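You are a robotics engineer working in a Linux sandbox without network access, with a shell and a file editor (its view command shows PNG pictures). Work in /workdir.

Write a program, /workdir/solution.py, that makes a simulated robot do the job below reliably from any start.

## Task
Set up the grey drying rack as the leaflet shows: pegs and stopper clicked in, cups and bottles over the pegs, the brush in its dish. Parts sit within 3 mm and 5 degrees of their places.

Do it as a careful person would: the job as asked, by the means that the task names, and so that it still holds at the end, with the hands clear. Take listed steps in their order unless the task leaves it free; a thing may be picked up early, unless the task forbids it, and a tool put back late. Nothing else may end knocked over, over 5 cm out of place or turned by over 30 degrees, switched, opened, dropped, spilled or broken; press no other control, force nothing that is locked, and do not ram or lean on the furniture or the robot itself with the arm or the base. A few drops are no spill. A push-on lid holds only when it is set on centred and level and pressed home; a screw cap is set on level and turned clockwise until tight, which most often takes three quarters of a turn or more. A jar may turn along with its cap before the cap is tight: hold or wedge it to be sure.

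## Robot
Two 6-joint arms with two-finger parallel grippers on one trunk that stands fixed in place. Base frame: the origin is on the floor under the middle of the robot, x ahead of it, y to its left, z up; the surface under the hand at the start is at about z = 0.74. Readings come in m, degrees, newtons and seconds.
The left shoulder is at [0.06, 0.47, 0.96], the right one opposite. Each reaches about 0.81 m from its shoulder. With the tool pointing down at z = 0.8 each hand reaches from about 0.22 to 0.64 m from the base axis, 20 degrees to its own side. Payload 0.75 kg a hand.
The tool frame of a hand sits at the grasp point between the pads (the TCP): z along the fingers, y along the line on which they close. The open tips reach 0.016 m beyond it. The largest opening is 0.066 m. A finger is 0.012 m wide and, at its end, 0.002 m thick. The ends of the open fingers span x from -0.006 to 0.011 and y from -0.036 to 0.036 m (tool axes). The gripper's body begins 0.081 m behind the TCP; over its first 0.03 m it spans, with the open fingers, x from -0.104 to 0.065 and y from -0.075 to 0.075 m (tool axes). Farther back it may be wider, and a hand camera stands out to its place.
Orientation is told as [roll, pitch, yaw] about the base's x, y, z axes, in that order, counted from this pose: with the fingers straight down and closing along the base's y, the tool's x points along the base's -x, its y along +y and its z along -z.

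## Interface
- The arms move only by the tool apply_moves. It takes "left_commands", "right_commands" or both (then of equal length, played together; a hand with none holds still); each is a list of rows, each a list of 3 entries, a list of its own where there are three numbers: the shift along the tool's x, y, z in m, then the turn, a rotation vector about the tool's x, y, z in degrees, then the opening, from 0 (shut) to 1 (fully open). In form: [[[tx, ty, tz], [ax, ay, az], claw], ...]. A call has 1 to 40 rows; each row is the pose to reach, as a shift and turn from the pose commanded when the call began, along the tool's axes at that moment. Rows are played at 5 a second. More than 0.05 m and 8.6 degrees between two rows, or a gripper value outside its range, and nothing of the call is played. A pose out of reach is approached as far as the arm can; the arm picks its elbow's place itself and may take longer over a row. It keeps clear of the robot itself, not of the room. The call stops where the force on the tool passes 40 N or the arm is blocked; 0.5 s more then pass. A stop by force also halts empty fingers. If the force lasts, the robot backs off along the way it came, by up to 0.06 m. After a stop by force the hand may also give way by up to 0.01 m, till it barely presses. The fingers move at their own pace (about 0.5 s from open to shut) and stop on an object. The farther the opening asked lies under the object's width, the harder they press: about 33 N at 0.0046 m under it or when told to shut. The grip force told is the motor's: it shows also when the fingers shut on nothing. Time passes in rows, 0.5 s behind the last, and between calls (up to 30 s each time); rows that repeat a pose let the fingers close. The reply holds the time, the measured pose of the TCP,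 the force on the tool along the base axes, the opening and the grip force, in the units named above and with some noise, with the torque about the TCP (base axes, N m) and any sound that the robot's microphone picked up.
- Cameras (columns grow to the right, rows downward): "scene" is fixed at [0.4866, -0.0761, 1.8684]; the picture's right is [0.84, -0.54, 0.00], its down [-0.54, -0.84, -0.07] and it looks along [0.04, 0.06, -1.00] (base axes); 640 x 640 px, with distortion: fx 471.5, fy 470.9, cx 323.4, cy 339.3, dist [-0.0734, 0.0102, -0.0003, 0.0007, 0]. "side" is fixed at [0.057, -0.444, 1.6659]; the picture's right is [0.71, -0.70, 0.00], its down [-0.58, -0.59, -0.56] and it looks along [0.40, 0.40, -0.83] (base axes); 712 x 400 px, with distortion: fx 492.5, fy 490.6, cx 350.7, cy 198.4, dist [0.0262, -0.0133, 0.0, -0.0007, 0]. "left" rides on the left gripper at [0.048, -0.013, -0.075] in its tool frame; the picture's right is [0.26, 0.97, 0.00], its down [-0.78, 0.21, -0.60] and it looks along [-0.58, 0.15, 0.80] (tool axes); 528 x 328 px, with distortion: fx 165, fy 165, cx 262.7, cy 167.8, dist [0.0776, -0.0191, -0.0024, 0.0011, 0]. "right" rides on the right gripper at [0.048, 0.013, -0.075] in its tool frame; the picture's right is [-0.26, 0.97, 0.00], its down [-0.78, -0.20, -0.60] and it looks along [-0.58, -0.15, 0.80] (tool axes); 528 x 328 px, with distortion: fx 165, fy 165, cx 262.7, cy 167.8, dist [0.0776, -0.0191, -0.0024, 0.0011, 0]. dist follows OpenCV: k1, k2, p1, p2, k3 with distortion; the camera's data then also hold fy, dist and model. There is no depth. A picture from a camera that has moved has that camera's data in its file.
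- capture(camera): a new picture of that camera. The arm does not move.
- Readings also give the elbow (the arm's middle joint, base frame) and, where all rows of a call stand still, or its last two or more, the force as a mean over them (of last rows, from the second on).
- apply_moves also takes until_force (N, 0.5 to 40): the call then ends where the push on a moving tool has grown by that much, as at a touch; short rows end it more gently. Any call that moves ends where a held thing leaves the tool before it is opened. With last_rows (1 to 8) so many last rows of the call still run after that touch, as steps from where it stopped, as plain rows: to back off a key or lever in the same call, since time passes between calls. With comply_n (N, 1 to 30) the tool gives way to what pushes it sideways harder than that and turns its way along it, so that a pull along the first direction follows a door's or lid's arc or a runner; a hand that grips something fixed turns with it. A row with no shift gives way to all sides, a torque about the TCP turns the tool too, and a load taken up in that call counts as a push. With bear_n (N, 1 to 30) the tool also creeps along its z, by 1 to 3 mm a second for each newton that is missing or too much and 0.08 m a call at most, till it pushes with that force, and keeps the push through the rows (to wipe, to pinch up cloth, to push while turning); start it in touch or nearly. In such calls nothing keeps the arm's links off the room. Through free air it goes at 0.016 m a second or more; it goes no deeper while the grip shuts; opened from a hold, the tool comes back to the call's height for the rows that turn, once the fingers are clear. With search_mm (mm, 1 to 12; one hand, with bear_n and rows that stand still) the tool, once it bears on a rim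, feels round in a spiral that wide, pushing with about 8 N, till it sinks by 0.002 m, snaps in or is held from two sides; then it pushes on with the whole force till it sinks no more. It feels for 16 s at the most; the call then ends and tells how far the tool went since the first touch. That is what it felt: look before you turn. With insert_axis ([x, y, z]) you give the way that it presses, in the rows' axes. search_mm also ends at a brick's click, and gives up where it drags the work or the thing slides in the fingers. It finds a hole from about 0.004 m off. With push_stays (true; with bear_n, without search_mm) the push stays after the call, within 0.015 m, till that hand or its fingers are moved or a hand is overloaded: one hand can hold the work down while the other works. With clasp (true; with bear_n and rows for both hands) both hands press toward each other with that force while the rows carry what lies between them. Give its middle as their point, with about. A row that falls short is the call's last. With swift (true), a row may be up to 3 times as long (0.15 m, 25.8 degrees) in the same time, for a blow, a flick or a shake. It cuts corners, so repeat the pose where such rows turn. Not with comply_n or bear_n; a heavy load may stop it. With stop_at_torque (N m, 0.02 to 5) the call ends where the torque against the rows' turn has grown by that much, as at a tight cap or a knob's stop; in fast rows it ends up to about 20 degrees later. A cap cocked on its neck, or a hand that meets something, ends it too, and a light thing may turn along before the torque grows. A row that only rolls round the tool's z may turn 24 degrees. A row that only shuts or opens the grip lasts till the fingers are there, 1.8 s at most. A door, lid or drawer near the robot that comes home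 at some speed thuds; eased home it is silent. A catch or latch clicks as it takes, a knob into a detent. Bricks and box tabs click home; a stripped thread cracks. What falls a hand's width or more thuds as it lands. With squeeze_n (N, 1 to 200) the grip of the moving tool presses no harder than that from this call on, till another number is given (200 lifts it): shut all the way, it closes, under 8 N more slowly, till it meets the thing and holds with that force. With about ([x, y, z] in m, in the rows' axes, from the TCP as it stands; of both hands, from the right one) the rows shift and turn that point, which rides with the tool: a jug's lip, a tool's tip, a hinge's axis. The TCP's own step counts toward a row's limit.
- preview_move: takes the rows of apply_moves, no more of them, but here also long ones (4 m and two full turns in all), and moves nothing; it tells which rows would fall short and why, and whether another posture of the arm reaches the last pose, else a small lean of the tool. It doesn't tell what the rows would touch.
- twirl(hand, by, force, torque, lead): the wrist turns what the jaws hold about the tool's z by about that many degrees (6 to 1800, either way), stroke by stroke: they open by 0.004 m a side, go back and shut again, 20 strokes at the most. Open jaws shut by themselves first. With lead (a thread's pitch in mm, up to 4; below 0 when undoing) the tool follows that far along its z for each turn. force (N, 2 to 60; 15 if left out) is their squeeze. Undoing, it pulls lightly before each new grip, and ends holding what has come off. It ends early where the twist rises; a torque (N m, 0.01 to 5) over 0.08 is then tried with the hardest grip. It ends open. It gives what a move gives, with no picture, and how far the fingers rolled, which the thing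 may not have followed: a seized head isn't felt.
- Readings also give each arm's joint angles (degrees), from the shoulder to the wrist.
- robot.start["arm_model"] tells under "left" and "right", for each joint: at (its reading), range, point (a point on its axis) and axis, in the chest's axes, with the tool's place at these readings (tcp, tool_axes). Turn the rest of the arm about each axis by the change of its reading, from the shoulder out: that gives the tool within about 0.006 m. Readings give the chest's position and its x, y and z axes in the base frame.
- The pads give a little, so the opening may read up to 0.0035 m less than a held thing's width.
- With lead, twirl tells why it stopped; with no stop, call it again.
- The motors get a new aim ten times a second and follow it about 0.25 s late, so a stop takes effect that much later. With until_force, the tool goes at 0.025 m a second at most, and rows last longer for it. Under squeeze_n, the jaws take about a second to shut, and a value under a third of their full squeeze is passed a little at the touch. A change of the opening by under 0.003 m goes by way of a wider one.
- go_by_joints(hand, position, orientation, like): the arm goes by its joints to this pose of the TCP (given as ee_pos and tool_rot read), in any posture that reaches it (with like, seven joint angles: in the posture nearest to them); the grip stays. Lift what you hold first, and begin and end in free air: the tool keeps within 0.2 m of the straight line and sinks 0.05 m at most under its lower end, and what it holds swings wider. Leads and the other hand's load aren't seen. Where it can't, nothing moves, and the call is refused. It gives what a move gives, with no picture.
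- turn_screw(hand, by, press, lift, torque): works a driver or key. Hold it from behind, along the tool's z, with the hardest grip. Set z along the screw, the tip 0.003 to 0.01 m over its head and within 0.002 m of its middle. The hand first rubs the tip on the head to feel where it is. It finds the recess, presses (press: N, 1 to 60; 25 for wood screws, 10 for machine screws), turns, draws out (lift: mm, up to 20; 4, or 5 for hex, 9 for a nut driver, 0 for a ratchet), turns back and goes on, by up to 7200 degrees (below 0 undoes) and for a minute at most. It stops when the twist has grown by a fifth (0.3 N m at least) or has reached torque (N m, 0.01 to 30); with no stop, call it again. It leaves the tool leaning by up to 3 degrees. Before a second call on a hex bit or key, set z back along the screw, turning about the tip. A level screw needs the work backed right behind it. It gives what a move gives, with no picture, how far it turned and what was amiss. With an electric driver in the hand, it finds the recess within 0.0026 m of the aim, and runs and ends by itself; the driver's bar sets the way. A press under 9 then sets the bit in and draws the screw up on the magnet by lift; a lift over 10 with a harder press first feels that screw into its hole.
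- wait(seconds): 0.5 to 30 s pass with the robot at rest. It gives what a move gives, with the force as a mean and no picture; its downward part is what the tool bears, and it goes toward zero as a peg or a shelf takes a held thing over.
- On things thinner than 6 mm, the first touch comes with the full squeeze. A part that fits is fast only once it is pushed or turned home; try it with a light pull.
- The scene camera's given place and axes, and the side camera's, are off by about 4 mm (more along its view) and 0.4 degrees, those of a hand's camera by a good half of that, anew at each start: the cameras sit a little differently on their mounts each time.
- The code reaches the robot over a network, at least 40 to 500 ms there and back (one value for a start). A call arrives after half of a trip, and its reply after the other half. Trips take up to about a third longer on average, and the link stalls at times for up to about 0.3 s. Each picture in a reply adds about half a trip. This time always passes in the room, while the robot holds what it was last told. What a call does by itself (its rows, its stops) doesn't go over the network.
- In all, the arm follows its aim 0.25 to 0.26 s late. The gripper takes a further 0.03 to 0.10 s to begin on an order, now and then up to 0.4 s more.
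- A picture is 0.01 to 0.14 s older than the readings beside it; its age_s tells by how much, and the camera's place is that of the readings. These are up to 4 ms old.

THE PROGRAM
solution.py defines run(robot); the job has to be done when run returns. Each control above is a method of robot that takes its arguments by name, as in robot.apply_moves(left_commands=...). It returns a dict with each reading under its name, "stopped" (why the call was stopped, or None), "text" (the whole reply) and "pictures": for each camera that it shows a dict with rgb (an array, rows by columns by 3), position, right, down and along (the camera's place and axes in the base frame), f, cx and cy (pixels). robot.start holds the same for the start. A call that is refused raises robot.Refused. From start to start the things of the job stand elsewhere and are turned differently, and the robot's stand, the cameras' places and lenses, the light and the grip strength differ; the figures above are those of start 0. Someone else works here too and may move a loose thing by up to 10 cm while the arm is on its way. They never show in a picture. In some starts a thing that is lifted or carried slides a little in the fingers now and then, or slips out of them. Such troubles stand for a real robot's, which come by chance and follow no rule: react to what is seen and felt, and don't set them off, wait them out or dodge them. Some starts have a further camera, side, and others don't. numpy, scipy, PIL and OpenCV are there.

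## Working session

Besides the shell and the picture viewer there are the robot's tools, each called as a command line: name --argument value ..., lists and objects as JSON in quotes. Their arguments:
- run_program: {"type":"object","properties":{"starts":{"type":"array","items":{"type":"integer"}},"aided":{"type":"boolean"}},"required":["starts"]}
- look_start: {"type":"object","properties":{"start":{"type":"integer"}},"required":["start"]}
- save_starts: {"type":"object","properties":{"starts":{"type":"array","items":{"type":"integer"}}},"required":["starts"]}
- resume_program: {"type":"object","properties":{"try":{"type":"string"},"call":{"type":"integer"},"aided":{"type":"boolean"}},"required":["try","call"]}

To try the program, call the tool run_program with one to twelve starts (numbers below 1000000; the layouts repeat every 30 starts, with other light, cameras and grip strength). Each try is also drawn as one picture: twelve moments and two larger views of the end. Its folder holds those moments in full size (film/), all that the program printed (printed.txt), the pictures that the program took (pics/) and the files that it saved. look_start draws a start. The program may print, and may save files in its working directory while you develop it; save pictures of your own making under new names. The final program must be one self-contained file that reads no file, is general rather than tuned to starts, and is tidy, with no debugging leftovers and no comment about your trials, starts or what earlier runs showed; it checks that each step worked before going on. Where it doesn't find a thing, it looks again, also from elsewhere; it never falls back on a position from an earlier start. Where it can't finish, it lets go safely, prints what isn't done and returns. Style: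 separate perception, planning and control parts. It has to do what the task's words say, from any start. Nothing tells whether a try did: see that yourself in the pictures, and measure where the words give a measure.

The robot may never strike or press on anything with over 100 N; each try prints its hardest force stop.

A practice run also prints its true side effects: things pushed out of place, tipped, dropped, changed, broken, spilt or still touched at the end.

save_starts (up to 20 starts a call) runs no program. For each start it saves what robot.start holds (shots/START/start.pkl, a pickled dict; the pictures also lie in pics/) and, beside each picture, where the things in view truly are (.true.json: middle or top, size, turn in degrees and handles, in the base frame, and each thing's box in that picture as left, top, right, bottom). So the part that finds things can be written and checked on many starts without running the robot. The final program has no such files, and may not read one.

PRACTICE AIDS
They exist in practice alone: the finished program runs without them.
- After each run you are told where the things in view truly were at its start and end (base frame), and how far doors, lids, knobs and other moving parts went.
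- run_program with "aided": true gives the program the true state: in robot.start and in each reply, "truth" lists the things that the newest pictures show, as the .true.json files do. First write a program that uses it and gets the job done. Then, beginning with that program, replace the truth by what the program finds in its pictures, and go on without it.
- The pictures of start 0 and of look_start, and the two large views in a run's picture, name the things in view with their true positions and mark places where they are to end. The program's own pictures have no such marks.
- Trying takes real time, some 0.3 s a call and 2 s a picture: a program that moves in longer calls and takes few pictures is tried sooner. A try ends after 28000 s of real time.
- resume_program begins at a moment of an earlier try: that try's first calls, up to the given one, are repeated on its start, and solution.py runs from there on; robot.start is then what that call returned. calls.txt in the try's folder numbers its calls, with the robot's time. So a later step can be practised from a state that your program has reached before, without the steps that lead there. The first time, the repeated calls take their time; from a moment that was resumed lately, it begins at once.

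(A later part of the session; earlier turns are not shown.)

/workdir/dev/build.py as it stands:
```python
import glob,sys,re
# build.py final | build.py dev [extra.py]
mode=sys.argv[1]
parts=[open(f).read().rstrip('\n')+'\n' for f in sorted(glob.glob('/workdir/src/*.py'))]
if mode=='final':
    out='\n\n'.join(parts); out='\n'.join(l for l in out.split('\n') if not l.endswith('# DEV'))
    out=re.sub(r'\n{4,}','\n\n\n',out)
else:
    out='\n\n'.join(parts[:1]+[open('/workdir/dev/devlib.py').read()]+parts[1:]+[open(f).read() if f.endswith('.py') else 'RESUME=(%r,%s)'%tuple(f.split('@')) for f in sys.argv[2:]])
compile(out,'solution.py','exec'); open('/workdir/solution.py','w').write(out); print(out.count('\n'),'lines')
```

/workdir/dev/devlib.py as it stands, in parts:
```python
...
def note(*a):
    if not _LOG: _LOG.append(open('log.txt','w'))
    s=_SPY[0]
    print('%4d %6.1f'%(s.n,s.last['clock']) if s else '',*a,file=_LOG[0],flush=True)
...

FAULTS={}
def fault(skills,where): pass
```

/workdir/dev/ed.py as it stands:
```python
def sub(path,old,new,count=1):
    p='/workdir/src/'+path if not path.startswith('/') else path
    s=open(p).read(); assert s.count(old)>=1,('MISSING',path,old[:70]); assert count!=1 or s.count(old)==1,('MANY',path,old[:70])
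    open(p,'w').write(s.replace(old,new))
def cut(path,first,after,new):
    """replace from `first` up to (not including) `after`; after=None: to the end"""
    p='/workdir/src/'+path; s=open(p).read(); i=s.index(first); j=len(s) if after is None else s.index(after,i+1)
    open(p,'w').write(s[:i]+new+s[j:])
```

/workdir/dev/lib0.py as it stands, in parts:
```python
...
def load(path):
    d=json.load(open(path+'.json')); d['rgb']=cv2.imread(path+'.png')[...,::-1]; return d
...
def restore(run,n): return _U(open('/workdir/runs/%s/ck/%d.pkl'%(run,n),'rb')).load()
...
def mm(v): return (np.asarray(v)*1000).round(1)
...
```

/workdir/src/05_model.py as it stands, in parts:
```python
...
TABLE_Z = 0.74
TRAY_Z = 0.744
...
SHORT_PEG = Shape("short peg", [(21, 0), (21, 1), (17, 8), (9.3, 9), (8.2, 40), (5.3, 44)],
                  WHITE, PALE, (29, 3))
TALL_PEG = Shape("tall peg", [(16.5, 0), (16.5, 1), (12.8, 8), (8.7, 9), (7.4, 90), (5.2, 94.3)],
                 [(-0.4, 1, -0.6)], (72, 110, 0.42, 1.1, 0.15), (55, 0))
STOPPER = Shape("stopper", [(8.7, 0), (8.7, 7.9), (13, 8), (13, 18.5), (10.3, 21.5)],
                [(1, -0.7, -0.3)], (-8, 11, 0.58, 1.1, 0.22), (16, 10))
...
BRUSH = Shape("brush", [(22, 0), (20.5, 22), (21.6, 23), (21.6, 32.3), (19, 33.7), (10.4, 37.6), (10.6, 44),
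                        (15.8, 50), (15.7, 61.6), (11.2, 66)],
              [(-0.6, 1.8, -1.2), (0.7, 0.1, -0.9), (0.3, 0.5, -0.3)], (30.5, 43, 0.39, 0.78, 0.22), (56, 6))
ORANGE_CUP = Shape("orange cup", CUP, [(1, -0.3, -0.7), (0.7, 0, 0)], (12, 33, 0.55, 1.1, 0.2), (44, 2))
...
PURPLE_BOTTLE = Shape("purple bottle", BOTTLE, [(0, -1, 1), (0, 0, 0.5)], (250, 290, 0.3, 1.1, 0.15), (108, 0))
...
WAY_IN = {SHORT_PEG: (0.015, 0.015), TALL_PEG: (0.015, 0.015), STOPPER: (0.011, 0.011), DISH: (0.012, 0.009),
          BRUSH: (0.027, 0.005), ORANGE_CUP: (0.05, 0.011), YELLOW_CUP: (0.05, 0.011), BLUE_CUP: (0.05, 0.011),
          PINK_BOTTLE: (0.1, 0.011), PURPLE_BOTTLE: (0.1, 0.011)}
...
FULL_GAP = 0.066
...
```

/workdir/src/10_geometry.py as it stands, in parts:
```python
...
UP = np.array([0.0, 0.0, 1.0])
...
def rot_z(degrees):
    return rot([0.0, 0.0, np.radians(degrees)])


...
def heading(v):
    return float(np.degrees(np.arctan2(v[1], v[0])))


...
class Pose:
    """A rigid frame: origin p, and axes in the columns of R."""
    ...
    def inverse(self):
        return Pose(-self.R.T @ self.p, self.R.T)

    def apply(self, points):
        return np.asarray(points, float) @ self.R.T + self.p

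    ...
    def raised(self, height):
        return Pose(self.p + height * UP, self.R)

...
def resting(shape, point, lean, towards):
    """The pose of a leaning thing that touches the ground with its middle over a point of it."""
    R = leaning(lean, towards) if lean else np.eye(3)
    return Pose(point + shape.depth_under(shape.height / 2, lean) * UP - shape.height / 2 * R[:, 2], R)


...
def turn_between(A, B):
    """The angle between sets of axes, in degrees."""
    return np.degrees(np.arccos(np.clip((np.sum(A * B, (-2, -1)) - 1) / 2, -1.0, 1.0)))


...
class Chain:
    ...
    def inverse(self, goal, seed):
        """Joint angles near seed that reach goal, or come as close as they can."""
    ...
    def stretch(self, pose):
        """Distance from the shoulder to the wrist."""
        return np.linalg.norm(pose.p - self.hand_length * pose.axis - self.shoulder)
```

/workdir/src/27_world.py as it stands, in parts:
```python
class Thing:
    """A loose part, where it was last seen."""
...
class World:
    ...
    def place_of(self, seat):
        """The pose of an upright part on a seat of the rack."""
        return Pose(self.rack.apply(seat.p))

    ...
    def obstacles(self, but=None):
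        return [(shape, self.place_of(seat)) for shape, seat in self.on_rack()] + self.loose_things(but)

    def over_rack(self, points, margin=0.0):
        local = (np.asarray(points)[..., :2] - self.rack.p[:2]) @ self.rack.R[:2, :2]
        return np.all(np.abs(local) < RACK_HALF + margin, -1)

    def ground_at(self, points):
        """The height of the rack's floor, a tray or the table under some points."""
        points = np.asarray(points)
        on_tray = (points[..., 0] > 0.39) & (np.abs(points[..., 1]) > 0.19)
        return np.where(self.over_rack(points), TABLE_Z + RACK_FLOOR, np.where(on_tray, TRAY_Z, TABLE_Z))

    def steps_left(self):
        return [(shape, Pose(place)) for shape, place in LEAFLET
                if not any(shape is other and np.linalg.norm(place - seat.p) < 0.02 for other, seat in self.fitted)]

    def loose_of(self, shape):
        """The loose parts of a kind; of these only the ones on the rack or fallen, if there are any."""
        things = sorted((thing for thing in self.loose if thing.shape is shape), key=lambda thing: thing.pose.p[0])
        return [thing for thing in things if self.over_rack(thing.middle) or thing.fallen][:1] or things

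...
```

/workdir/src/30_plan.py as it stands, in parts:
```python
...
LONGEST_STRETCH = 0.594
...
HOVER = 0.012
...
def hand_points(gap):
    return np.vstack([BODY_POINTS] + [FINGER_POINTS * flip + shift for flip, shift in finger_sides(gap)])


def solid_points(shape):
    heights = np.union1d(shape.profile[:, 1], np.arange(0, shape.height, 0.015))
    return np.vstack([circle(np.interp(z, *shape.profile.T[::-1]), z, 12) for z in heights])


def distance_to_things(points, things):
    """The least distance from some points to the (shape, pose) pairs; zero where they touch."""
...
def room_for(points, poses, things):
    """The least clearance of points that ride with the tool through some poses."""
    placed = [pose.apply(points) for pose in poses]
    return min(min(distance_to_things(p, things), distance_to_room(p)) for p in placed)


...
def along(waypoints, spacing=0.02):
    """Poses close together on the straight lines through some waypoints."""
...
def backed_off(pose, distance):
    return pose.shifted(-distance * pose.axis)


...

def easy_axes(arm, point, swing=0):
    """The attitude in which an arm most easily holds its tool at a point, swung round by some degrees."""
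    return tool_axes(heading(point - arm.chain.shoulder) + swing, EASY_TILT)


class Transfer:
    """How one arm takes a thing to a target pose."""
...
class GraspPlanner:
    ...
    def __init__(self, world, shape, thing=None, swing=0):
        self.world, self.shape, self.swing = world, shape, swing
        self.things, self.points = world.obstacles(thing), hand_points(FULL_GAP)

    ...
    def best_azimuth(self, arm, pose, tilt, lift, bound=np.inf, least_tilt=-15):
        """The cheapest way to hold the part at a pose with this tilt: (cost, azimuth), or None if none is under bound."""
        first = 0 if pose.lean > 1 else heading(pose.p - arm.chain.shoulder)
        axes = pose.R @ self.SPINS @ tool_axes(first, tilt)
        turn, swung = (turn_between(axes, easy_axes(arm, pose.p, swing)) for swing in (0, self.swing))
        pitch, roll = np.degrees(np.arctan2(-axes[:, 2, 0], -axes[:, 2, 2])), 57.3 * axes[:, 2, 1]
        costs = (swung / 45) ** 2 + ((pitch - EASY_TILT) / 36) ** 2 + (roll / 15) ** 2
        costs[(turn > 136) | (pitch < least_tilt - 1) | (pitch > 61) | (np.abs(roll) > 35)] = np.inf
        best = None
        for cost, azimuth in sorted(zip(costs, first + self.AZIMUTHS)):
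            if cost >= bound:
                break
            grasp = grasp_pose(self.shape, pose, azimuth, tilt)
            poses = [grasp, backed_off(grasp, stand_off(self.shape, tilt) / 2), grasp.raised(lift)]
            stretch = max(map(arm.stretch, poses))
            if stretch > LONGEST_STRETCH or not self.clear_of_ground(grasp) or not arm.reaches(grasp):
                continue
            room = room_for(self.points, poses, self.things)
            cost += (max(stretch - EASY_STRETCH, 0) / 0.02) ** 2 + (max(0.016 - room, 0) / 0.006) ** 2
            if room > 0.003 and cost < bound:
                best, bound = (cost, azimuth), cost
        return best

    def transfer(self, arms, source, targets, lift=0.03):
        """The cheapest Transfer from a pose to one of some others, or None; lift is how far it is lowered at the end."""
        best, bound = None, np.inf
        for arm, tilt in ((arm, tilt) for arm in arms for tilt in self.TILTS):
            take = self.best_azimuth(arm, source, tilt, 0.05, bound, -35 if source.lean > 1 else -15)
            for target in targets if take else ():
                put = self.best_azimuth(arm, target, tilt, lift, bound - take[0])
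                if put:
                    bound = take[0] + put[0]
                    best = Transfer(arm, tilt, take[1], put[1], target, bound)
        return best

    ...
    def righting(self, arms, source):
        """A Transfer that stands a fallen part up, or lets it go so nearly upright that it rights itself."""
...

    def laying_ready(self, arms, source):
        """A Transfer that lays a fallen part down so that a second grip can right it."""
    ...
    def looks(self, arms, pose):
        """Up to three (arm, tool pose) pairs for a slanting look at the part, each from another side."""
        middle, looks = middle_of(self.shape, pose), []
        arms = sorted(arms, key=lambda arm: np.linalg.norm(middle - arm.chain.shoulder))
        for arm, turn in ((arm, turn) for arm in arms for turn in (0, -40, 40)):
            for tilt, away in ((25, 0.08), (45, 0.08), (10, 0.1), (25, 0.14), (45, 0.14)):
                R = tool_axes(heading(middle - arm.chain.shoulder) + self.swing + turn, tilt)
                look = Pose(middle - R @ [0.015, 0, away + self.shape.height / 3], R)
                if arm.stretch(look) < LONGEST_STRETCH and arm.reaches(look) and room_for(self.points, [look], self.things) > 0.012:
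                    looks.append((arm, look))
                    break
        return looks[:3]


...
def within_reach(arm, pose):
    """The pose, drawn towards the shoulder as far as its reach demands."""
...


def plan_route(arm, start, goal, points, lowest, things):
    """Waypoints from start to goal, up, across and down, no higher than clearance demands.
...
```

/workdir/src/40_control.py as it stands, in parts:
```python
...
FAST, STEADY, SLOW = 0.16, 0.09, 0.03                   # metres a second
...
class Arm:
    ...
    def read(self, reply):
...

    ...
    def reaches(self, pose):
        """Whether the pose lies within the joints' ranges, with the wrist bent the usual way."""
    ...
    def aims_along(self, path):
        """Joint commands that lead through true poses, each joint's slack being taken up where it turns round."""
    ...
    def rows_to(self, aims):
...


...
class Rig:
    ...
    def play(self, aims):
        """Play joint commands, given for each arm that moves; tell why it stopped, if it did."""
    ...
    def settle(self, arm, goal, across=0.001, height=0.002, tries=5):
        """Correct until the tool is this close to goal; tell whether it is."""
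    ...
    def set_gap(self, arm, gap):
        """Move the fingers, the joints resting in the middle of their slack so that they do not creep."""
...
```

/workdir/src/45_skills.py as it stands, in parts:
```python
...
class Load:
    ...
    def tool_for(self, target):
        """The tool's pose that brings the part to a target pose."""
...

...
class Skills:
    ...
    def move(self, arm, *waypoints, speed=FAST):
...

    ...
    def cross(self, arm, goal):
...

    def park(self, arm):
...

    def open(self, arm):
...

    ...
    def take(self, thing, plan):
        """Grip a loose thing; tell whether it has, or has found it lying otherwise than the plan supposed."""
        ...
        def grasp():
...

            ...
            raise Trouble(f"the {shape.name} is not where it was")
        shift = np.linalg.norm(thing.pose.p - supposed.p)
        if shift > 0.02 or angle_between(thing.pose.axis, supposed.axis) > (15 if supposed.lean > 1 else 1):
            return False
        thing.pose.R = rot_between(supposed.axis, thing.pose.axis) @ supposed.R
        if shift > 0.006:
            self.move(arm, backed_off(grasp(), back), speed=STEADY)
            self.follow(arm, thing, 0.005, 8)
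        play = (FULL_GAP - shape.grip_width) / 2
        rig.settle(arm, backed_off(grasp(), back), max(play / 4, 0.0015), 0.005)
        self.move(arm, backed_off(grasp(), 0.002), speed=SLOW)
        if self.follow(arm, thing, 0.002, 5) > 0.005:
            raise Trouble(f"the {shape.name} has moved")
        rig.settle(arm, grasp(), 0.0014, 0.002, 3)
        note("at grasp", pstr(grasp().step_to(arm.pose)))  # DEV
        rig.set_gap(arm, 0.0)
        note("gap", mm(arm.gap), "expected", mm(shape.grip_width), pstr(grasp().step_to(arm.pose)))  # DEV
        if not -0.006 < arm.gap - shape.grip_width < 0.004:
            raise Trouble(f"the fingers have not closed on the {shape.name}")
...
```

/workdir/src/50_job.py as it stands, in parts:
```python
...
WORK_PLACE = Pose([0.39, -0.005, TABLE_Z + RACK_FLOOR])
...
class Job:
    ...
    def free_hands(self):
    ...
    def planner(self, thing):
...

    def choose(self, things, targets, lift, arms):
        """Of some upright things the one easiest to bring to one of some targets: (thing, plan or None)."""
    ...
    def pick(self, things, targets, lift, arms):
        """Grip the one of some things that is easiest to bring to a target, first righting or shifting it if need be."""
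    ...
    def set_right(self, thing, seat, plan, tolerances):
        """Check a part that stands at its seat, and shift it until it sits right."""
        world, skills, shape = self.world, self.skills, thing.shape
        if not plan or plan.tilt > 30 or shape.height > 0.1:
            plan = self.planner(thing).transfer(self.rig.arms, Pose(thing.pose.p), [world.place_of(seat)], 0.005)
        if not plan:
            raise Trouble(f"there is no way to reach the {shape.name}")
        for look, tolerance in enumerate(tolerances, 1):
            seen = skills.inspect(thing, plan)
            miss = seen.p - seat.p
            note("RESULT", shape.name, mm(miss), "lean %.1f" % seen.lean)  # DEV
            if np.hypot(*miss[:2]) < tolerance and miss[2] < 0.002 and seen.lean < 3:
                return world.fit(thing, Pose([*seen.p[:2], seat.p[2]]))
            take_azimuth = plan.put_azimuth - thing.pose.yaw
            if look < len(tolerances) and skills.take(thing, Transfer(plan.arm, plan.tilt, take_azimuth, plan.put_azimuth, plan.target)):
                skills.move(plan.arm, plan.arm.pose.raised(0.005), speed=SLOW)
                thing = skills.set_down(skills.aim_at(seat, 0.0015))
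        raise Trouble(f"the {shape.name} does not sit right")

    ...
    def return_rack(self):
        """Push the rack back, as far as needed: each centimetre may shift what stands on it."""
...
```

```bash
cd /workdir && grep -E "CHECKPOINT|PLAN" runs/012_start3/log.txt | head -60; cat > tmp/pl.py <<'EOF'
exec(open('/workdir/dev/lib0.py').read())
import time,sys,os
run=sys.argv[1]
cks=sorted(int(f[:-4]) for f in os.listdir(f'runs/{run}/ck'))
for n in cks[1:-1]:
    job=restore(run,n); w=job.world; w.vacated=[]; w.dismissed=[]; job.swing=0
    if not w.steps_left() or np.linalg.norm(w.rack.p-WORK_PLACE.p)>0.025: continue
    shape,seat=w.steps_left()[0]; t=time.time()
    if not w.loose_of(shape): continue
    print(n,end=' '); job.choose(w.loose_of(shape),[w.place_of(seat)],WAY_IN[shape][0]+HOVER,job.rig.arms); print('     %.1fs'%(time.time()-t))
EOF
python tmp/pl.py 012_start3 | paste - -
```

```text
  44   78.0 CHECKPOINT 44 ready
  45   78.0 PLAN dish [615.2 296.3 744. ] left 20 -17 -64 cost 0.0
  60  104.7 PLAN dish [290.   0. 740.] right 15 64 36 cost 0.0
  77  134.9 PLAN brush [617.2 440.6 744. ] left 20 -3 -64 cost 0.0
  93  167.4 PLAN brush [290.   0. 740.] right 15 64 18 cost 0.0
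 109  198.2 CHECKPOINT 109 step 0
 127  234.8 PLAN short peg [460.6 301.2 744. ] left 15 -23 -57 cost 0.0
 151  272.9 CHECKPOINT 151 step 1
 152  272.9 PLAN short peg [464.9 379.1 744. ] left 20 -13 -65 cost 0.0
 176  313.7 CHECKPOINT 176 step 2
 177  313.7 PLAN short peg [468.7 457.  744. ] left 20 -2 -53 cost 0.0
 199  352.0 CHECKPOINT 199 step 3
 200  352.0 PLAN short peg [532.4 297.7 744. ] left 15 -20 -61 cost 0.0
 228  394.6 CHECKPOINT 228 step 4
 229  394.6 PLAN short peg [536.3 375.3 744. ] left 20 -11 -48 cost 0.0
 249  427.9 CHECKPOINT 249 step 5
 250  427.9 PLAN short peg [540.7 453.2 744. ] left 20 -2 -57 cost 0.0
 272  463.5 CHECKPOINT 272 step 6
 273  463.5 PLAN tall peg [685.9 367.8 744. ] left 25 6 -48 cost 0.5
 298  507.2 CHECKPOINT 298 step 7
 299  507.2 PLAN tall peg [689.8 445.2 744. ] left 25 -2 -41 cost 0.1
 323  550.4 CHECKPOINT 323 step 8
 324  550.4 PLAN stopper [615.2 370.9 744. ] left 25 -10 -65 cost 0.3
 355  599.2 CHECKPOINT 355 step 9
 356  599.2 PLAN dish [ 311.7 -287.7  740. ] right 10 36 42 cost 4.1
 376  632.5 CHECKPOINT 376 step 10
 377  632.5 PLAN yellow cup [ 422.4 -314.4  744. ] right 30 53 62 cost 1.0
 398  666.5 CHECKPOINT 398 step 11
 399  666.5 PLAN blue cup [ 419.5 -396.5  744. ] right 20 12 58 cost 0.0
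 419  700.4 CHECKPOINT 419 step 12
 420  700.4 PLAN orange cup [ 425.8 -231.9  744. ] right 20 33 53 cost 0.0
 450  742.0 CHECKPOINT 450 step 13
 451  742.0 PLAN orange cup [ 511.5 -235.6  744. ] right 20 42 68 cost 0.4
 470  772.7 CHECKPOINT 470 step 14
 471  772.7 PLAN yellow cup [ 507.7 -317.9  744. ] right 20 49 65 cost 0.5
 486  801.0 CHECKPOINT 486 step 15
 487  801.0 PLAN blue cup [ 504.2 -400.5  744. ] right 20 9 60 cost 0.0
 506  832.9 CHECKPOINT 506 step 16
 507  832.9 PLAN brush [ 317.3 -386.1  740. ] right 15 18 42 cost 0.0
 523  858.3 CHECKPOINT 523 step 17
 524  858.3 PLAN pink bottle [ 626.4 -383.1  744. ] right 50 -6 56 cost 3.0
 541  892.7 PLAN pink bottle [456.7 122.2 753.2] left 20 -41 -41 cost 0.0
 544  902.4 CHECKPOINT 544 step 18
 545  902.4 PLAN purple bottle [ 631.7 -263.7  744. ] right 30 20 51 cost 0.4
 563  939.4 PLAN purple bottle [464.7  23.1 753.8] right 25 51 51 cost 0.2
 566  945.0 CHECKPOINT 566 step 18
 566  945.0 PLAN yellow cup [374.1 120.4 753.7] left 25 -33 -33 cost 0.7
 601  991.8 PLAN yellow cup [372.5 121.3 753.5] left 25 -33 -33 cost 0.5
 603  996.9 CHECKPOINT 603 step 18
 603  996.9 PLAN blue cup [380.   39.2 753.6] right 15 43 43 cost 2.1
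 606 1008.0 CHECKPOINT 606 step 18
 606 1008.0 PLAN orange cup [385.9 -43.7 753.9] right 20 38 38 cost 0.2
 608 1011.6 CHECKPOINT 608 step 18
 608 1011.6 PLAN orange cup [289.7 113.8 753.6] left 20 -57 -57 cost 0.0
 611 1020.7 CHECKPOINT 611 step 18
 611 1020.7 PLAN yellow cup [296.5  34.  752.9] right 20 65 65 cost 0.0
 614 1030.1 CHECKPOINT 614 step 18
 614 1030.1 PLAN blue cup [303.8 -49.5 753.6] right 20 60 60 cost 0.0
 616 1032.8 CHECKPOINT 616 step 18
 616 1032.8 PLAN brush [ 467.5 -106.4  758.4] right 20 42 42 cost 0.0
151 PLAN short peg [464.8 379.2 744. ] left 20 -13 -65 cost 0.0	     0.0s
176 PLAN short peg [468.8 457.  744. ] left 20 -2 -53 cost 0.0	     0.0s
199 PLAN short peg [532.4 297.7 744. ] left 15 -20 -61 cost 0.0	     0.0s
228 PLAN short peg [536.3 375.3 744. ] left 20 -11 -48 cost 0.0	     0.0s
249 PLAN short peg [540.6 453.2 744. ] left 20 -2 -57 cost 0.0	     0.0s
272 PLAN tall peg [685.9 367.8 744. ] left 25 6 -48 cost 0.5	     0.1s
298 PLAN tall peg [689.7 445.3 744. ] left 25 -2 -41 cost 0.1	     0.0s
323 PLAN stopper [615.3 371.4 744. ] left 25 -10 -65 cost 0.3	     0.1s
355 PLAN dish [ 311.7 -287.8  740. ] right 5 36 42 cost 4.1	     0.8s
376 PLAN yellow cup [ 422.4 -314.4  744. ] right 30 53 62 cost 1.0	     0.2s
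398 PLAN blue cup [ 416.8 -396.3  744. ] right 20 12 58 cost 0.0	     0.0s
419 PLAN orange cup [ 425.9 -232.1  744. ] right 20 33 53 cost 0.0	     0.1s
450 PLAN orange cup [ 511.5 -235.8  744. ] right 20 42 68 cost 0.4	     0.1s
470 PLAN yellow cup [ 507.8 -317.6  744. ] right 20 49 65 cost 0.5	     0.1s
486 PLAN blue cup [ 504.2 -400.4  744. ] right 20 9 60 cost 0.0	     0.0s
506 PLAN brush [ 317.2 -386.1  740. ] right 15 18 42 cost 0.0	     0.0s
523 PLAN pink bottle [ 626.4 -383.1  744. ] right 50 39 56 cost 3.4	     0.2s
544 PLAN purple bottle [ 631.2 -263.4  744. ] right 30 20 51 cost 0.4	     0.1s
566 PLAN yellow cup [374.1 120.4 753.7] left 25 -33 -33 cost 0.6	     0.2s
603 PLAN blue cup [380.   39.2 753.6] right 20 43 43 cost 2.0	     1.1s
606 PLAN orange cup [385.9 -43.7 753.9] right 20 38 38 cost 0.2	     0.8s
608 PLAN orange cup [289.7 113.8 753.6] left 20 -57 -57 cost 0.1	     0.0s
611 PLAN yellow cup [296.5  34.  752.9] right 20 65 65 cost 0.0	     0.0s
614 PLAN blue cup [303.8 -49.5 753.6] right 20 60 60 cost 0.0	     0.1s
616 PLAN brush [ 467.5 -106.4  758.4] right 20 42 42 cost 0.0	     0.1s
618 PLAN pink bottle [456.1 121.4 752.9] left 20 -41 -41 cost 0.0	     0.0s
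621 PLAN purple bottle [463.9  22.1 753.7] right 30 51 51 cost 0.4	     0.3s
```

```bash
cd /workdir && cat > tmp/pl2.py <<'EOF'
exec(open('/workdir/dev/lib0.py').read())
import time,sys,os
rng=np.random.default_rng(int(sys.argv[1]))
base=restore('012_start3',44); home=list(base.world.loose)
for n,shape in ((200-1,SHORT_PEG),(298,TALL_PEG),(323,STOPPER),(419,ORANGE_CUP),(506,BRUSH),(544,PURPLE_BOTTLE)):
    for k in range(6):
        job=restore('012_start3',n); w=job.world; w.dismissed=[]; job.swing=0
        thing=w.loose_of(shape)[0]; w.vacated=[t for t in home if all(np.linalg.norm(t.pose.p-o.pose.p)>0.02 for o in w.loose)]+[Thing(shape,thing.pose)]
        src=thing.pose.p; dst=w.place_of(w.steps_left()[0][1]).p
        for _ in range(200):
            xy=src+(dst-src)*rng.uniform(0,1)+rng.normal(0,0.04,3); xy[2]=w.ground_at(xy)
            pose=resting(shape,xy,shape.lying_lean,rng.uniform(0,360))
            if distance_to_things(pose.apply(solid_points(shape)),w.obstacles(thing))>0.002: break
        thing.pose=pose; t=time.time(); pl=job.planner(thing)
        p=pl.righting(job.rig.arms,pose); how='right'
        if not p: p=pl.laying_ready(job.rig.arms,pose); how='lay'
        print(shape.name,mm(xy),'to %.0f'%heading(pose.axis),'gap %.0f'%(1000*distance_to_things(pose.apply(solid_points(shape)),w.obstacles(thing))),'looks',len(pl.looks(job.rig.arms,pose)),(how,p.arm.side,p.tilt,int(p.take_azimuth),int(p.put_azimuth),mm(p.target.p),round(p.target.lean),round(p.cost,1)) if p else 'NONE','%.1fs'%(time.time()-t),flush=True)
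EOF
python tmp/pl2.py 1
```

```text
short peg [445.1 175.4 740. ] to 112 gap 24 looks 3 NONE 2.0s
short peg [411.6 208.9 744. ] to 10 gap 1000 looks 3 ('right', 'left', 80, 0, 15, array([600.6, 302.7, 752.3]), 23, np.float64(6.6)) 0.7s
short peg [427.6 166.  753.5] to 94 gap 17 looks 3 ('lay', 'left', 125, 0, 0, array([438.3, 391.3, 764.3]), 108, np.float64(9.1)) 1.3s
short peg [345.3 150.9 753.5] to -14 gap 16 looks 3 ('right', 'left', 80, 0, 15, array([600.6, 302.7, 752.3]), 23, np.float64(6.1)) 0.7s
short peg [355.3  89.  753.5] to -11 gap 18 looks 3 NONE 5.4s
short peg [496.  116.6 753.5] to -139 gap 19 looks 3 ('lay', 'left', 120, 0, 0, array([438.3, 391.3, 764.3]), 108, np.float64(7.9)) 1.5s
tall peg [491.6 210.9 744. ] to -58 gap 65 looks 3 ('lay', 'left', 115, 0, 0, array([487.7, 461.9, 760.8]), 96, np.float64(0.4)) 1.0s
tall peg [575.2 282.2 744. ] to -65 gap 47 looks 3 ('lay', 'left', 115, 0, 0, array([487.7, 461.9, 760.8]), 96, np.float64(1.2)) 1.1s
tall peg [543.8 192.  744. ] to 69 gap 1000 looks 3 ('right', 'left', 65, 0, 15, array([681.2, 443.7, 747. ]), 11, np.float64(10.1)) 0.7s
tall peg [627.9 455.5 744. ] to 170 gap 1000 looks 3 ('lay', 'left', -80, -180, -180, array([506.2, 347.8, 760.8]), 96, np.float64(8.5)) 1.4s
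tall peg [703.7 384.8 744. ] to -148 gap 34 looks 3 ('lay', 'left', -70, -180, -180, array([506.2, 347.8, 760.8]), 96, np.float64(11.1)) 1.1s
tall peg [719.9 423.5 744. ] to -41 gap 1000 looks 3 ('lay', 'left', 135, 0, 0, array([506.2, 347.8, 760.8]), 96, np.float64(3.5)) 1.4s
stopper [625.  314.6 744. ] to 114 gap 1000 looks 3 ('right', 'left', 65, 0, 0, array([680. , 452.3, 747.1]), 21, np.float64(11.2)) 0.5s
stopper [407.8 156.6 753.5] to -99 gap 15 looks 3 ('lay', 'left', 115, 0, 0, array([516.3, 309.1, 757. ]), 90, np.float64(3.3)) 1.3s
stopper [406.9  81.1 753.5] to -68 gap 15 looks 3 NONE 6.7s
stopper [535.3 166.6 740. ] to 88 gap 60 looks 3 NONE 2.2s
stopper [516.1 249.6 744. ] to -109 gap 1000 looks 3 ('lay', 'left', 110, 0, 0, array([516.3, 309.1, 757. ]), 90, np.float64(3.5)) 1.1s
stopper [580.  278.9 744. ] to 164 gap 1000 looks 3 ('lay', 'left', -70, -180, -180, array([521.8, 315.2, 757. ]), 90, np.float64(8.9)) 1.7s
orange cup [ 463.5 -181.8  740. ] to 161 gap 7 looks 3 NONE 2.2s
orange cup [ 371.2 -212.3  740. ] to 113 gap 53 looks 3 ('right', 'right', 60, -15, 73, array([ 413.7, -388.2,  744. ]), 0, np.float64(13.0)) 0.4s
orange cup [ 399.5 -151.4  753.5] to -75 gap 18 looks 3 ('right', 'right', 60, 0, 73, array([ 413.7, -388.2,  744. ]), 0, np.float64(14.0)) 0.5s
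orange cup [ 379.1 -159.2  753.5] to -178 gap 7 looks 3 ('lay', 'right', -100, -180, -165, array([ 310.6, -459.2,  768. ]), 93, np.float64(14.9)) 7.3s
orange cup [420.7 -72.6 753.5] to 45 gap 4 looks 3 NONE 10.1s
orange cup [371.9 -93.2 753.5] to 137 gap 6 looks 3 NONE 32.8s
brush [ 400.2 -312.5  744. ] to 103 gap 1000 looks 3 ('right', 'right', 60, 0, 84, array([ 416.4, -306.6,  744. ]), 0, np.float64(10.1)) 0.3s
brush [ 477.9 -266.3  744. ] to -70 gap 1000 looks 3 ('right', 'right', 60, 15, 84, array([ 416.4, -306.6,  744. ]), 0, np.float64(12.0)) 0.4s
brush [ 350.2 -203.6  740. ] to 161 gap 39 looks 3 ('right', 'right', 75, -15, -15, array([ 404.2, -384.3,  750.9]), 18, np.float64(15.5)) 0.9s
brush [ 264.9 -280.8  740. ] to -158 gap 1000 looks 3 ('lay', 'right', -95, 165, -165, array([ 280.7, -374.9,  762.2]), 91, np.float64(12.1)) 4.0s
brush [ 397.7 -320.6  744. ] to -96 gap 1000 looks 3 ('right', 'right', 60, 0, 84, array([ 416.4, -306.6,  744. ]), 0, np.float64(14.1)) 0.3s
brush [ 423.  -245.2  744. ] to 27 gap 1000 looks 3 ('right', 'right', 60, 0, 84, array([ 416.4, -306.6,  744. ]), 0, np.float64(7.0)) 0.3s
purple bottle [ 603.  -259.1  744. ] to 57 gap 1000 looks 3 ('lay', 'right', 105, 0, 0, array([ 252.8, -331.2,  768.5]), 90, np.float64(0.9)) 1.3s
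purple bottle [ 579.7 -211.   744. ] to 69 gap 82 looks 3 ('lay', 'right', 105, 0, 0, array([ 252.8, -331.2,  768.5]), 90, np.float64(1.2)) 1.8s
purple bottle [ 543.1 -205.4  744. ] to 95 gap 23 looks 3 ('lay', 'right', 105, 0, 0, array([ 252.8, -331.2,  768.5]), 90, np.float64(2.7)) 2.0s
purple bottle [ 611.4 -240.7  744. ] to 139 gap 1000 looks 3 ('right', 'right', 70, -15, -15, array([ 618.7, -261.9,  748.3]), 10, np.float64(13.2)) 0.7s
purple bottle [ 598.1 -230.6  744. ] to 167 gap 1000 looks 3 ('lay', 'right', -70, -180, -180, array([ 298.7, -359.6,  768.5]), 90, np.float64(8.2)) 3.8s
purple bottle [501.6 -19.6 753.5] to 22 gap 14 looks 3 ('lay', 'right', 110, 15, -15, array([ 252.8, -331.2,  768.5]), 90, np.float64(5.5)) 2.7s
```

```bash
cd /workdir && python - <<'EOF'
exec(open('/workdir/dev/ed.py').read())
F='30_plan.py'
sub(F,'''def easy_axes(''','''def opening_for(shape, fallen):
    """How wide the fingers are as they come to a thing; a fallen one may lie close to others."""
    return min(FULL_GAP, shape.grip_width + 0.02) if fallen else FULL_GAP


def easy_axes(''')
cut(F,'''        self.things, self.points = world.obstacles(thing)''','''        first = 0 if''','''        self.things = world.obstacles(thing)

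    def clear_of_ground(self, points, tool):
        placed = tool.apply(points)
        return np.all(placed[:, 2] - self.world.ground_at(placed) > 0.0025 - 0.1 * points[:, 2])

    def best_azimuth(self, arm, pose, tilt, lift, bound=np.inf, fallen=False):
        """The cheapest way to hold the part at a pose with this tilt: (cost, azimuth), or None if none is under bound."""
        points = hand_points(opening_for(self.shape, fallen))
''')
sub(F,'(pitch < least_tilt - 1)','(pitch < (-36 if fallen else -16))')
sub(F,'self.clear_of_ground(grasp)','self.clear_of_ground(points, grasp)')
sub(F,'room_for(self.points, poses, self.things)','room_for(points, poses, self.things)')
sub(F,'bound, -35 if source.lean > 1 else -15)','bound, source.lean > 1)')
sub(F,'''                if arm.stretch(look) < LONGEST_STRETCH and arm.reaches(look) and room_for(self.points, [look], self.things) > 0.012:
''','''                if (arm.stretch(look) < LONGEST_STRETCH and arm.reaches(look)
                        and room_for(hand_points(FULL_GAP), [look], self.things) > 0.012):
''')
F='45_skills.py'
sub(F,'''        play = (FULL_GAP - shape.grip_width) / 2
        rig.settle(arm, backed_off(grasp(), back), max(play / 4, 0.0015), 0.005)
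''','''        gap = opening_for(shape, supposed.lean > 1)
        if gap < FULL_GAP:
            rig.set_gap(arm, gap)
        rig.settle(arm, backed_off(grasp(), back), max((gap - shape.grip_width) / 8, 0.0015), 0.005)
''')
F='50_job.py'
sub(F,'''            take_azimuth = plan.put_azimuth - thing.pose.yaw
            if look < len(tolerances) and skills.take(thing, Transfer(plan.arm, plan.tilt, take_azimuth, plan.put_azimuth, plan.target)):
''','''            shifting = Transfer(plan.arm, plan.tilt, plan.put_azimuth - thing.pose.yaw, plan.put_azimuth, plan.target)
            if look < len(tolerances) and skills.take(thing, shifting):
''')
s=open('/workdir/dev/devlib.py').read()
s=s[:s.index('FAULTS={}')]+'''FAULTS={}
def fault(skills,where):
    """FAULTS: start -> [(shape name, which pick of it, mode)]"""
    start=int(os.getcwd().rsplit('start',1)[1].split('_')[0]); load=skills.load; rig=skills.rig; arm=load.arm; w=skills.world
    if not w.over_rack(load.plan.target.p): return
    done=sum(s is load.shape for s,_ in w.fitted)
    for f in FAULTS.get(start,[]):
        if f[0]==load.shape.name and f[1]==done and (where=='over')==(f[2]=='over'):
            FAULTS[start].remove(f); rng=np.random.default_rng(start*100+len(w.fitted))
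            goal=load.tool_for(load.plan.target).raised(WAY_IN[load.shape][0]+HOVER)
            if f[2]=='mid':
                path=along([arm.pose]+plan_route(arm,arm.pose,goal,load.points(),TABLE_Z+0.035,w.obstacles()))
                rig.move(arm,path[0].raised(0.0),speed=STEADY)
                k=int(len(path)*rng.uniform(0.15,0.85)); rig.play({arm:arm.aims_along(path[:k+1])})
            if f[2]=='tumble':
                pts=solid_points(load.shape)
                for _ in range(300):
                    xy=np.array([rng.uniform(0.25,0.62),arm.sign*rng.uniform(0.2,0.45),TRAY_Z]); lean=min(load.shape.tipping_lean+18,66)
                    tool=resting(load.shape,xy+0.012*UP,lean,rng.uniform(0,360))@Pose(R=rot_z(rng.uniform(0,360)))@load.grip.inverse()
                    if arm.stretch(tool)<0.58 and arm.reaches(tool) and turn_between(tool.R,easy_axes(arm,tool.p))<100 and room_for(np.vstack([load.points(),hand_points(FULL_GAP)]),[tool],w.obstacles())>0.025 and tool.apply(hand_points(FULL_GAP))[:,2].min()>TRAY_Z+0.012: break
                else: note('FAULT no pose'); return
                skills.cross(arm,tool)
            note('FAULT',f,mm(load.pose.p),'lean %.0f to %.0f'%(load.pose.lean,heading(load.pose.axis)))
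            rig.set_gap(arm,FULL_GAP); rig.move(arm,within_reach(arm,backed_off(arm.pose,0.04).raised(0.03+0.4*load.shape.height)),speed=STEADY); rig.set_gap(arm,0.0)
            if 'truth' in _SPY[0].start:
                for a in rig.arms: skills.park(a)
                note('FAULT truth',[(t['name'],t['centre'],t['tilt']) for t in _SPY[0].capture(camera='scene')['truth'] if t['tilt']])
            return
'''
open('/workdir/dev/devlib.py','w').write(s)
EOF
python tmp/pl2.py 1 | cut -c1-150 | grep -E "NONE|peg|stopper"; python dev/build.py final && python dev/names.py; cat tmp/sc.py
```

```text
short peg [445.1 175.4 740. ] to 112 gap 24 looks 3 NONE 2.2s
short peg [411.6 208.9 744. ] to 10 gap 1000 looks 3 ('right', 'left', 80, 0, 15, array([600.6, 302.7, 752.3]), 23, np.float64(6.6)) 0.8s
short peg [427.6 166.  753.5] to 94 gap 17 looks 3 ('lay', 'left', 125, 0, 0, array([438.3, 391.3, 764.3]), 108, np.float64(9.1)) 1.5s
short peg [345.3 150.9 753.5] to -14 gap 16 looks 3 ('right', 'left', 80, 0, 15, array([600.6, 302.7, 752.3]), 23, np.float64(7.2)) 0.9s
short peg [355.3  89.  753.5] to -11 gap 18 looks 3 ('lay', 'left', 125, 0, 0, array([438.3, 391.3, 764.3]), 108, np.float64(2.5)) 1.3s
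short peg [496.  116.6 753.5] to -139 gap 19 looks 3 ('lay', 'left', 120, 0, 0, array([438.3, 391.3, 764.3]), 108, np.float64(6.2)) 1.6s
tall peg [491.6 210.9 744. ] to -58 gap 65 looks 3 ('lay', 'left', 115, 0, 0, array([487.7, 461.9, 760.8]), 96, np.float64(0.4)) 1.2s
tall peg [575.2 282.2 744. ] to -65 gap 47 looks 3 ('lay', 'left', 115, 0, 0, array([487.7, 461.9, 760.8]), 96, np.float64(1.2)) 1.3s
tall peg [543.8 192.  744. ] to 69 gap 1000 looks 3 ('right', 'left', 65, 0, 15, array([681.2, 443.7, 747. ]), 11, np.float64(10.1)) 0.8s
tall peg [627.9 455.5 744. ] to 170 gap 1000 looks 3 ('lay', 'left', -80, -180, -180, array([506.2, 347.8, 760.8]), 96, np.float64(8.5)) 1.4s
tall peg [703.7 384.8 744. ] to -148 gap 34 looks 3 ('lay', 'left', -70, -180, -180, array([506.2, 347.8, 760.8]), 96, np.float64(11.1)) 1.1s
tall peg [719.9 423.5 744. ] to -41 gap 1000 looks 3 ('lay', 'left', 135, 0, 0, array([506.2, 347.8, 760.8]), 96, np.float64(3.5)) 1.4s
stopper [625.  314.6 744. ] to 114 gap 1000 looks 3 ('right', 'left', 65, 0, 0, array([680. , 452.3, 747.1]), 21, np.float64(11.2)) 0.5s
stopper [407.8 156.6 753.5] to -99 gap 15 looks 3 ('lay', 'left', 110, 0, 0, array([516.3, 309.1, 757. ]), 90, np.float64(3.2)) 1.3s
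stopper [406.9  81.1 753.5] to -68 gap 15 looks 3 ('lay', 'left', 115, 0, 0, array([516.3, 309.1, 757. ]), 90, np.float64(4.4)) 1.0s
stopper [535.3 166.6 740. ] to 88 gap 60 looks 3 ('right', 'left', 65, 0, 0, array([680. , 452.3, 747.1]), 21, np.float64(10.1)) 0.6s
stopper [516.1 249.6 744. ] to -109 gap 1000 looks 3 ('lay', 'left', 110, 0, 0, array([516.3, 309.1, 757. ]), 90, np.float64(3.5)) 1.1s
stopper [580.  278.9 744. ] to 164 gap 1000 looks 3 ('lay', 'left', -70, -180, -180, array([521.8, 315.2, 757. ]), 90, np.float64(8.9)) 1.8s
orange cup [ 463.5 -181.8  740. ] to 161 gap 7 looks 3 NONE 2.4s
orange cup [420.7 -72.6 753.5] to 45 gap 4 looks 3 NONE 10.7s
orange cup [371.9 -93.2 753.5] to 137 gap 6 looks 3 NONE 35.7s
2135 lines
long lines []
exec(open('dev/lib0.py').read())
import time
M={'yellow':YELLOW_CUP,'blue':BLUE_CUP,'orange':ORANGE_CUP,'pink':PINK_BOTTLE,'purple':PURPLE_BOTTLE,'white':DISH,'round':BRUSH,'short':SHORT_PEG}
for s in range(30):
    st=start(s); v=View(st['pictures']['scene']); t0=time.time(); w=World()
    for h in('left','right'): ch=Chain(st,h); blind_arm(v,ch,ch.rest)
    t=[t for t in truth(s) if 'rack' in t['name']][0]
    r=find_rack(v,w.on_rack())
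    if r is None: print(s,'no rack'); continue
    f=fit_rack(v,r,w.on_rack(),.01,3,ribs=False); b=v.blind; v=View(st['pictures']['scene'],gains=grey_balance(v,f.pose)); v.blind=b
    w.rack=lying_flat(f.pose); w.survey(v); off=f.pose.p[:2]-t['centre'][:2]; bad=[]
    T=[(M[t['name'].split()[0]],np.array(t['centre'])) for t in truth(s) if t['name'].split()[0] in M]
    for x in w.loose:
        if x.shape in M.values() and min([np.linalg.norm(x.pose.p[:2]-off-c[:2]) for sh,c in T if sh is x.shape] or [1])>0.008: bad.append((x.shape.name,mm(x.pose.p[:2]).tolist()))
    miss=[sh.name for sh,c in T if not any(x.shape is sh and np.linalg.norm(x.pose.p[:2]-off-c[:2])<.008 for x in w.loose) and agreement(v,sh,Pose([*(c[:2]+off),TRAY_Z]))[1]>.8]
    print(s,mm(r.p-f.pose.p)[:2],'%.1f s%.2f'%(f.pose.yaw-t['yaw']-90,f.support),len(w.loose),'extra',bad,'miss',miss,'t%.1f'%(time.time()-t0))
for s,pic in ((3,'093'),(6,'093')):
    j=restore('011_start%d'%s,44); v=View(load(f'runs/011_start{s}/pics/{pic}_scene'),gains=j.rig.gains['scene'])
    print([(round(r,2),mm(p.p[:2])) for r,p in find_standing(v,DISH,0*v.blind,j.world.ground_at)])
for run,ck,call in (('011_start5',333,371),('011_start5',842,862),('011_start7',626,738)):
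    j=restore(run,ck); v=view_at(j,run,call); r=find_rack(v,j.world.on_rack()); f=fit_rack(v,r,j.world.on_rack(),.01,3,ribs=False); print(mm(r.p),r.yaw,mm(f.pose.p),f.pose.yaw,f.support)
```

```bash
cd /workdir && sed -i '/^for s,pic in ((3/,$d' tmp/sc.py && sed -i "s/bad.append((x.shape.name,mm(x.pose.p\[:2\]).tolist()))/bad.append((x.shape.name,mm(x.pose.p[:2]).tolist(),round(x.pose.lean)))/; s/,len(w.loose),'extra'/,len(w.loose),'fallen',[(x.shape.name,mm(x.pose.p[:2]).tolist(),round(x.pose.lean)) for x in w.loose if x.fallen],'extra'/" tmp/sc.py && python tmp/sc.py
```

```text
0 [-3.1 -1.2] -0.0 s0.98 15 fallen [] extra [] miss [] t2.2
1 [-0.3 -2. ] -0.3 s0.87 15 fallen [] extra [('short peg', [553.9, 289.2], 0)] miss [] t1.3
2 [-1.8 -0.3] -0.1 s0.82 17 fallen [] extra [('short peg', [516.1, 253.7], 0)] miss [] t2.2
3 [-0.2 -2.7] 0.3 s0.82 13 fallen [] extra [] miss [] t2.4
4 [-2.3  0.9] -0.2 s0.75 18 fallen [] extra [('short peg', [511.5, 294.2], 0)] miss [] t2.3
5 [1.3 1.7] 0.2 s0.73 13 fallen [('yellow cup', [580.5, -363.9], 35)] extra [('yellow cup', [580.5, -363.9], 35)] miss [] t2.2
6 [-0.9 -0.3] -0.7 s0.88 18 fallen [] extra [('short peg', [513.6, 250.9], 0)] miss [] t2.3
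7 [ 0.8 -0.8] 0.4 s0.76 16 fallen [('short peg', [746.0, -182.9], 32), ('yellow cup', [444.7, -327.5], 10)] extra [('short peg', [746.0, -182.9], 32)] miss [] t2.4
8 [1.6 3.2] 0.2 s0.76 15 fallen [] extra [('short peg', [519.6, 269.0], 0)] miss [] t2.2
9 [-2.6 -1. ] 0.2 s0.74 17 fallen [('short peg', [236.6, 603.9], 113)] extra [('short peg', [236.6, 603.9], 113)] miss [] t2.4
10 [ 0.7 -0.8] -0.2 s0.83 18 fallen [] extra [('short peg', [515.8, 252.7], 0)] miss [] t1.4
11 [-0.8  0.5] 0.3 s0.82 14 fallen [('short peg', [469.6, -106.8], 59)] extra [('short peg', [469.6, -106.8], 59)] miss [] t2.3
12 [-0.3 -2.1] 0.5 s0.83 12 fallen [] extra [] miss [] t2.2
13 [-2.3 -2.2] -0.5 s0.76 19 fallen [] extra [('short peg', [542.0, 290.7], 0)] miss [] t1.4
14 [ 2.1 -1.3] -0.2 s0.80 13 fallen [] extra [] miss [] t2.6
15 [-0.  -0.5] -0.4 s0.79 15 fallen [] extra [] miss [] t2.1
16 [-0.2 -1.3] 0.2 s0.83 17 fallen [] extra [('short peg', [511.4, 268.3], 0)] miss [] t1.3
17 [-1.2 -0.1] -0.1 s0.73 10 fallen [] extra [] miss [] t2.3
18 [-2.  -4.4] -0.4 s0.81 14 fallen [] extra [('short peg', [515.8, 255.3], 0)] miss [] t1.7
19 [1.7 0.2] 0.0 s0.86 11 fallen [] extra [] miss [] t2.0
20 [2.  0.2] -0.1 s0.74 17 fallen [] extra [('short peg', [500.5, 252.2], 0)] miss [] t1.9
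21 [-0.1  0.3] 0.4 s0.77 14 fallen [] extra [('short peg', [530.9, 247.2], 0)] miss [] t1.7
22 [-1.5  2. ] 0.1 s0.87 17 fallen [] extra [('short peg', [502.2, 281.1], 0)] miss [] t2.4
23 [-2.1  0.9] -0.2 s0.68 18 fallen [] extra [('short peg', [523.9, 308.6], 0)] miss [] t2.2
24 [-2.   1.4] -0.6 s0.73 17 fallen [] extra [('short peg', [504.0, 253.1], 0)] miss [] t2.2
25 [0.3 2. ] 0.3 s0.79 10 fallen [] extra [] miss [] t2.2
26 [-2.6 -1.3] 0.6 s0.81 13 fallen [] extra [] miss [] t2.6
27 [-0.8 -2. ] 0.2 s0.84 19 fallen [] extra [('short peg', [508.5, 262.6], 0)] miss [] t1.1
28 [ 3.6 -0.1] 0.1 s0.80 13 fallen [] extra [('short peg', [519.5, 262.0], 0)] miss [] t2.1
29 [-0.5 -2.2] -0.0 s0.79 11 fallen [('dish', [533.9, -661.7], 90), ('yellow cup', [533.0, -338.0], 16)] extra [('dish', [533.9, -661.7], 90), ('yellow cup', [533.0, -338.0], 16)] miss [] t3.4
```

```bash
cd /workdir && cat > tmp/faults1.py <<'EOF'
FAULTS.update({17:[('short peg',1,'tumble'),('yellow cup',0,'tumble')],
18:[('tall peg',0,'tumble'),('blue cup',0,'mid')],
19:[('stopper',0,'tumble'),('orange cup',1,'tumble')],
20:[('dish',0,'mid'),('brush',0,'tumble')],
21:[('pink bottle',0,'tumble')],
22:[('short peg',2,'mid'),('short peg',4,'over'),('purple bottle',0,'mid')],
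23:[('tall peg',1,'mid'),('stopper',0,'mid'),('blue cup',1,'over')],
24:[('orange cup',0,'tumble'),('brush',0,'mid'),('purple bottle',0,'tumble')],
25:[('short peg',0,'tumble'),('dish',0,'over'),('yellow cup',1,'mid'),('pink bottle',0,'over')]})
EOF
cat > tmp/fake.py <<'EOF'
# crude kinematic smoke test: no pictures, only catches coding errors in motion code
exec(open('/workdir/dev/lib0.py').read())
def force(a): return ''
def fault(*a): pass
job=restore('012_start3',621); w=job.world; w.vacated=[]; w.dismissed=[]; job.swing=0
rig=job.rig
def play(aims):
    for arm,own in aims.items():
        arm.rows_to(own); arm.aim=own[-1]; arm.q=own[-1]-arm.sag
        arm.gap=max(arm.opening*FULL_GAP,HELD[0])
HELD=[0]
rig.play=play
sk=job.skills
sk.sight_rack=lambda *a:None; rig.hand_view=lambda a:None; sk.locate_rack=lambda:None
job.return_rack(); print(mm(w.rack.p),mm(job.rack_home.p))
job=restore('012_start3',419); w=job.world; w.vacated=[]; w.dismissed=[]; job.swing=0; rig=job.rig; rig.play=play; sk=job.skills
sk.recognise=lambda *a,**k:True; sk.follow=lambda *a:0; sk.sight_load=lambda:None
thing=w.loose_of(ORANGE_CUP)[0]; w.vacated.append(Thing(thing.shape,thing.pose)); thing.pose=resting(ORANGE_CUP,np.array([.3,-.3,.74]),ORANGE_CUP.lying_lean,200); HELD[0]=0.05
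print(job.pick([thing],[w.place_of(w.steps_left()[0][1])],0.06,rig.arms).tilt)
job.free_hands()
EOF
python tmp/fake.py && python dev/build.py dev tmp/faults1.py && rm -rf tmp/src_013 && cp -r src tmp/src_013
```

```text
push from [-9.4  0.6 -5.1] [ 0.4  0.1 -0. ] 
pushed [131.7  -1.   -0.2] [-0.4  1.9 -5.9] [0.5 0.4 0.1] 
[516.3  -0.  753.5] [536.3  -0.2 753.5]
CARRY orange cup [ 326.7 -290.3  768. ] lean 93 to -160 right -100 -180 -165 [ 310.6 -459.2  768. ] lean 93 cost 11.1
at grasp [3.4 1.6 3.6] [ 0.5 -0.8 -0.1]
gap 50.0 expected 51.1 [3.4 1.6 3.6] [ 0.5 -0.8 -0.1]
set down [ 3.2 -0.8  4.8] [-0.1 -0.8 -0.1] 
released [ 3.2 -0.8  4.8] [-0.1 -0.8 -0.1]
CARRY orange cup [ 310.6 -459.2  768. ] lean 93 to -47 right 60 0 -27 [ 425.9 -232.1  744. ] lean 0 cost 8.4
at grasp [ 1.4 -0.7  2.9] [-0.1 -0.6 -0.1]
gap 50.0 expected 51.1 [ 1.4 -0.7  2.9] [-0.1 -0.6 -0.1]
set down [-0.   1.1  5.5] [ 0.4 -0.3  0. ] 
released [-0.   1.1  5.5] [ 0.4 -0.3  0. ]
PLAN orange cup [ 425.9 -232.1  744. ] right 20 33 53 cost 0.0
at grasp [2.8 1.1 5.7] [ 0.5 -0.7 -0.1]
gap 50.0 expected 51.1 [2.8 1.1 5.7] [ 0.5 -0.7 -0.1]
20
set down [1.8 2.2 7. ] [ 0.4 -0.6  0.1] 
released [1.8 2.2 7. ] [ 0.4 -0.6  0.1]
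2298 lines
```

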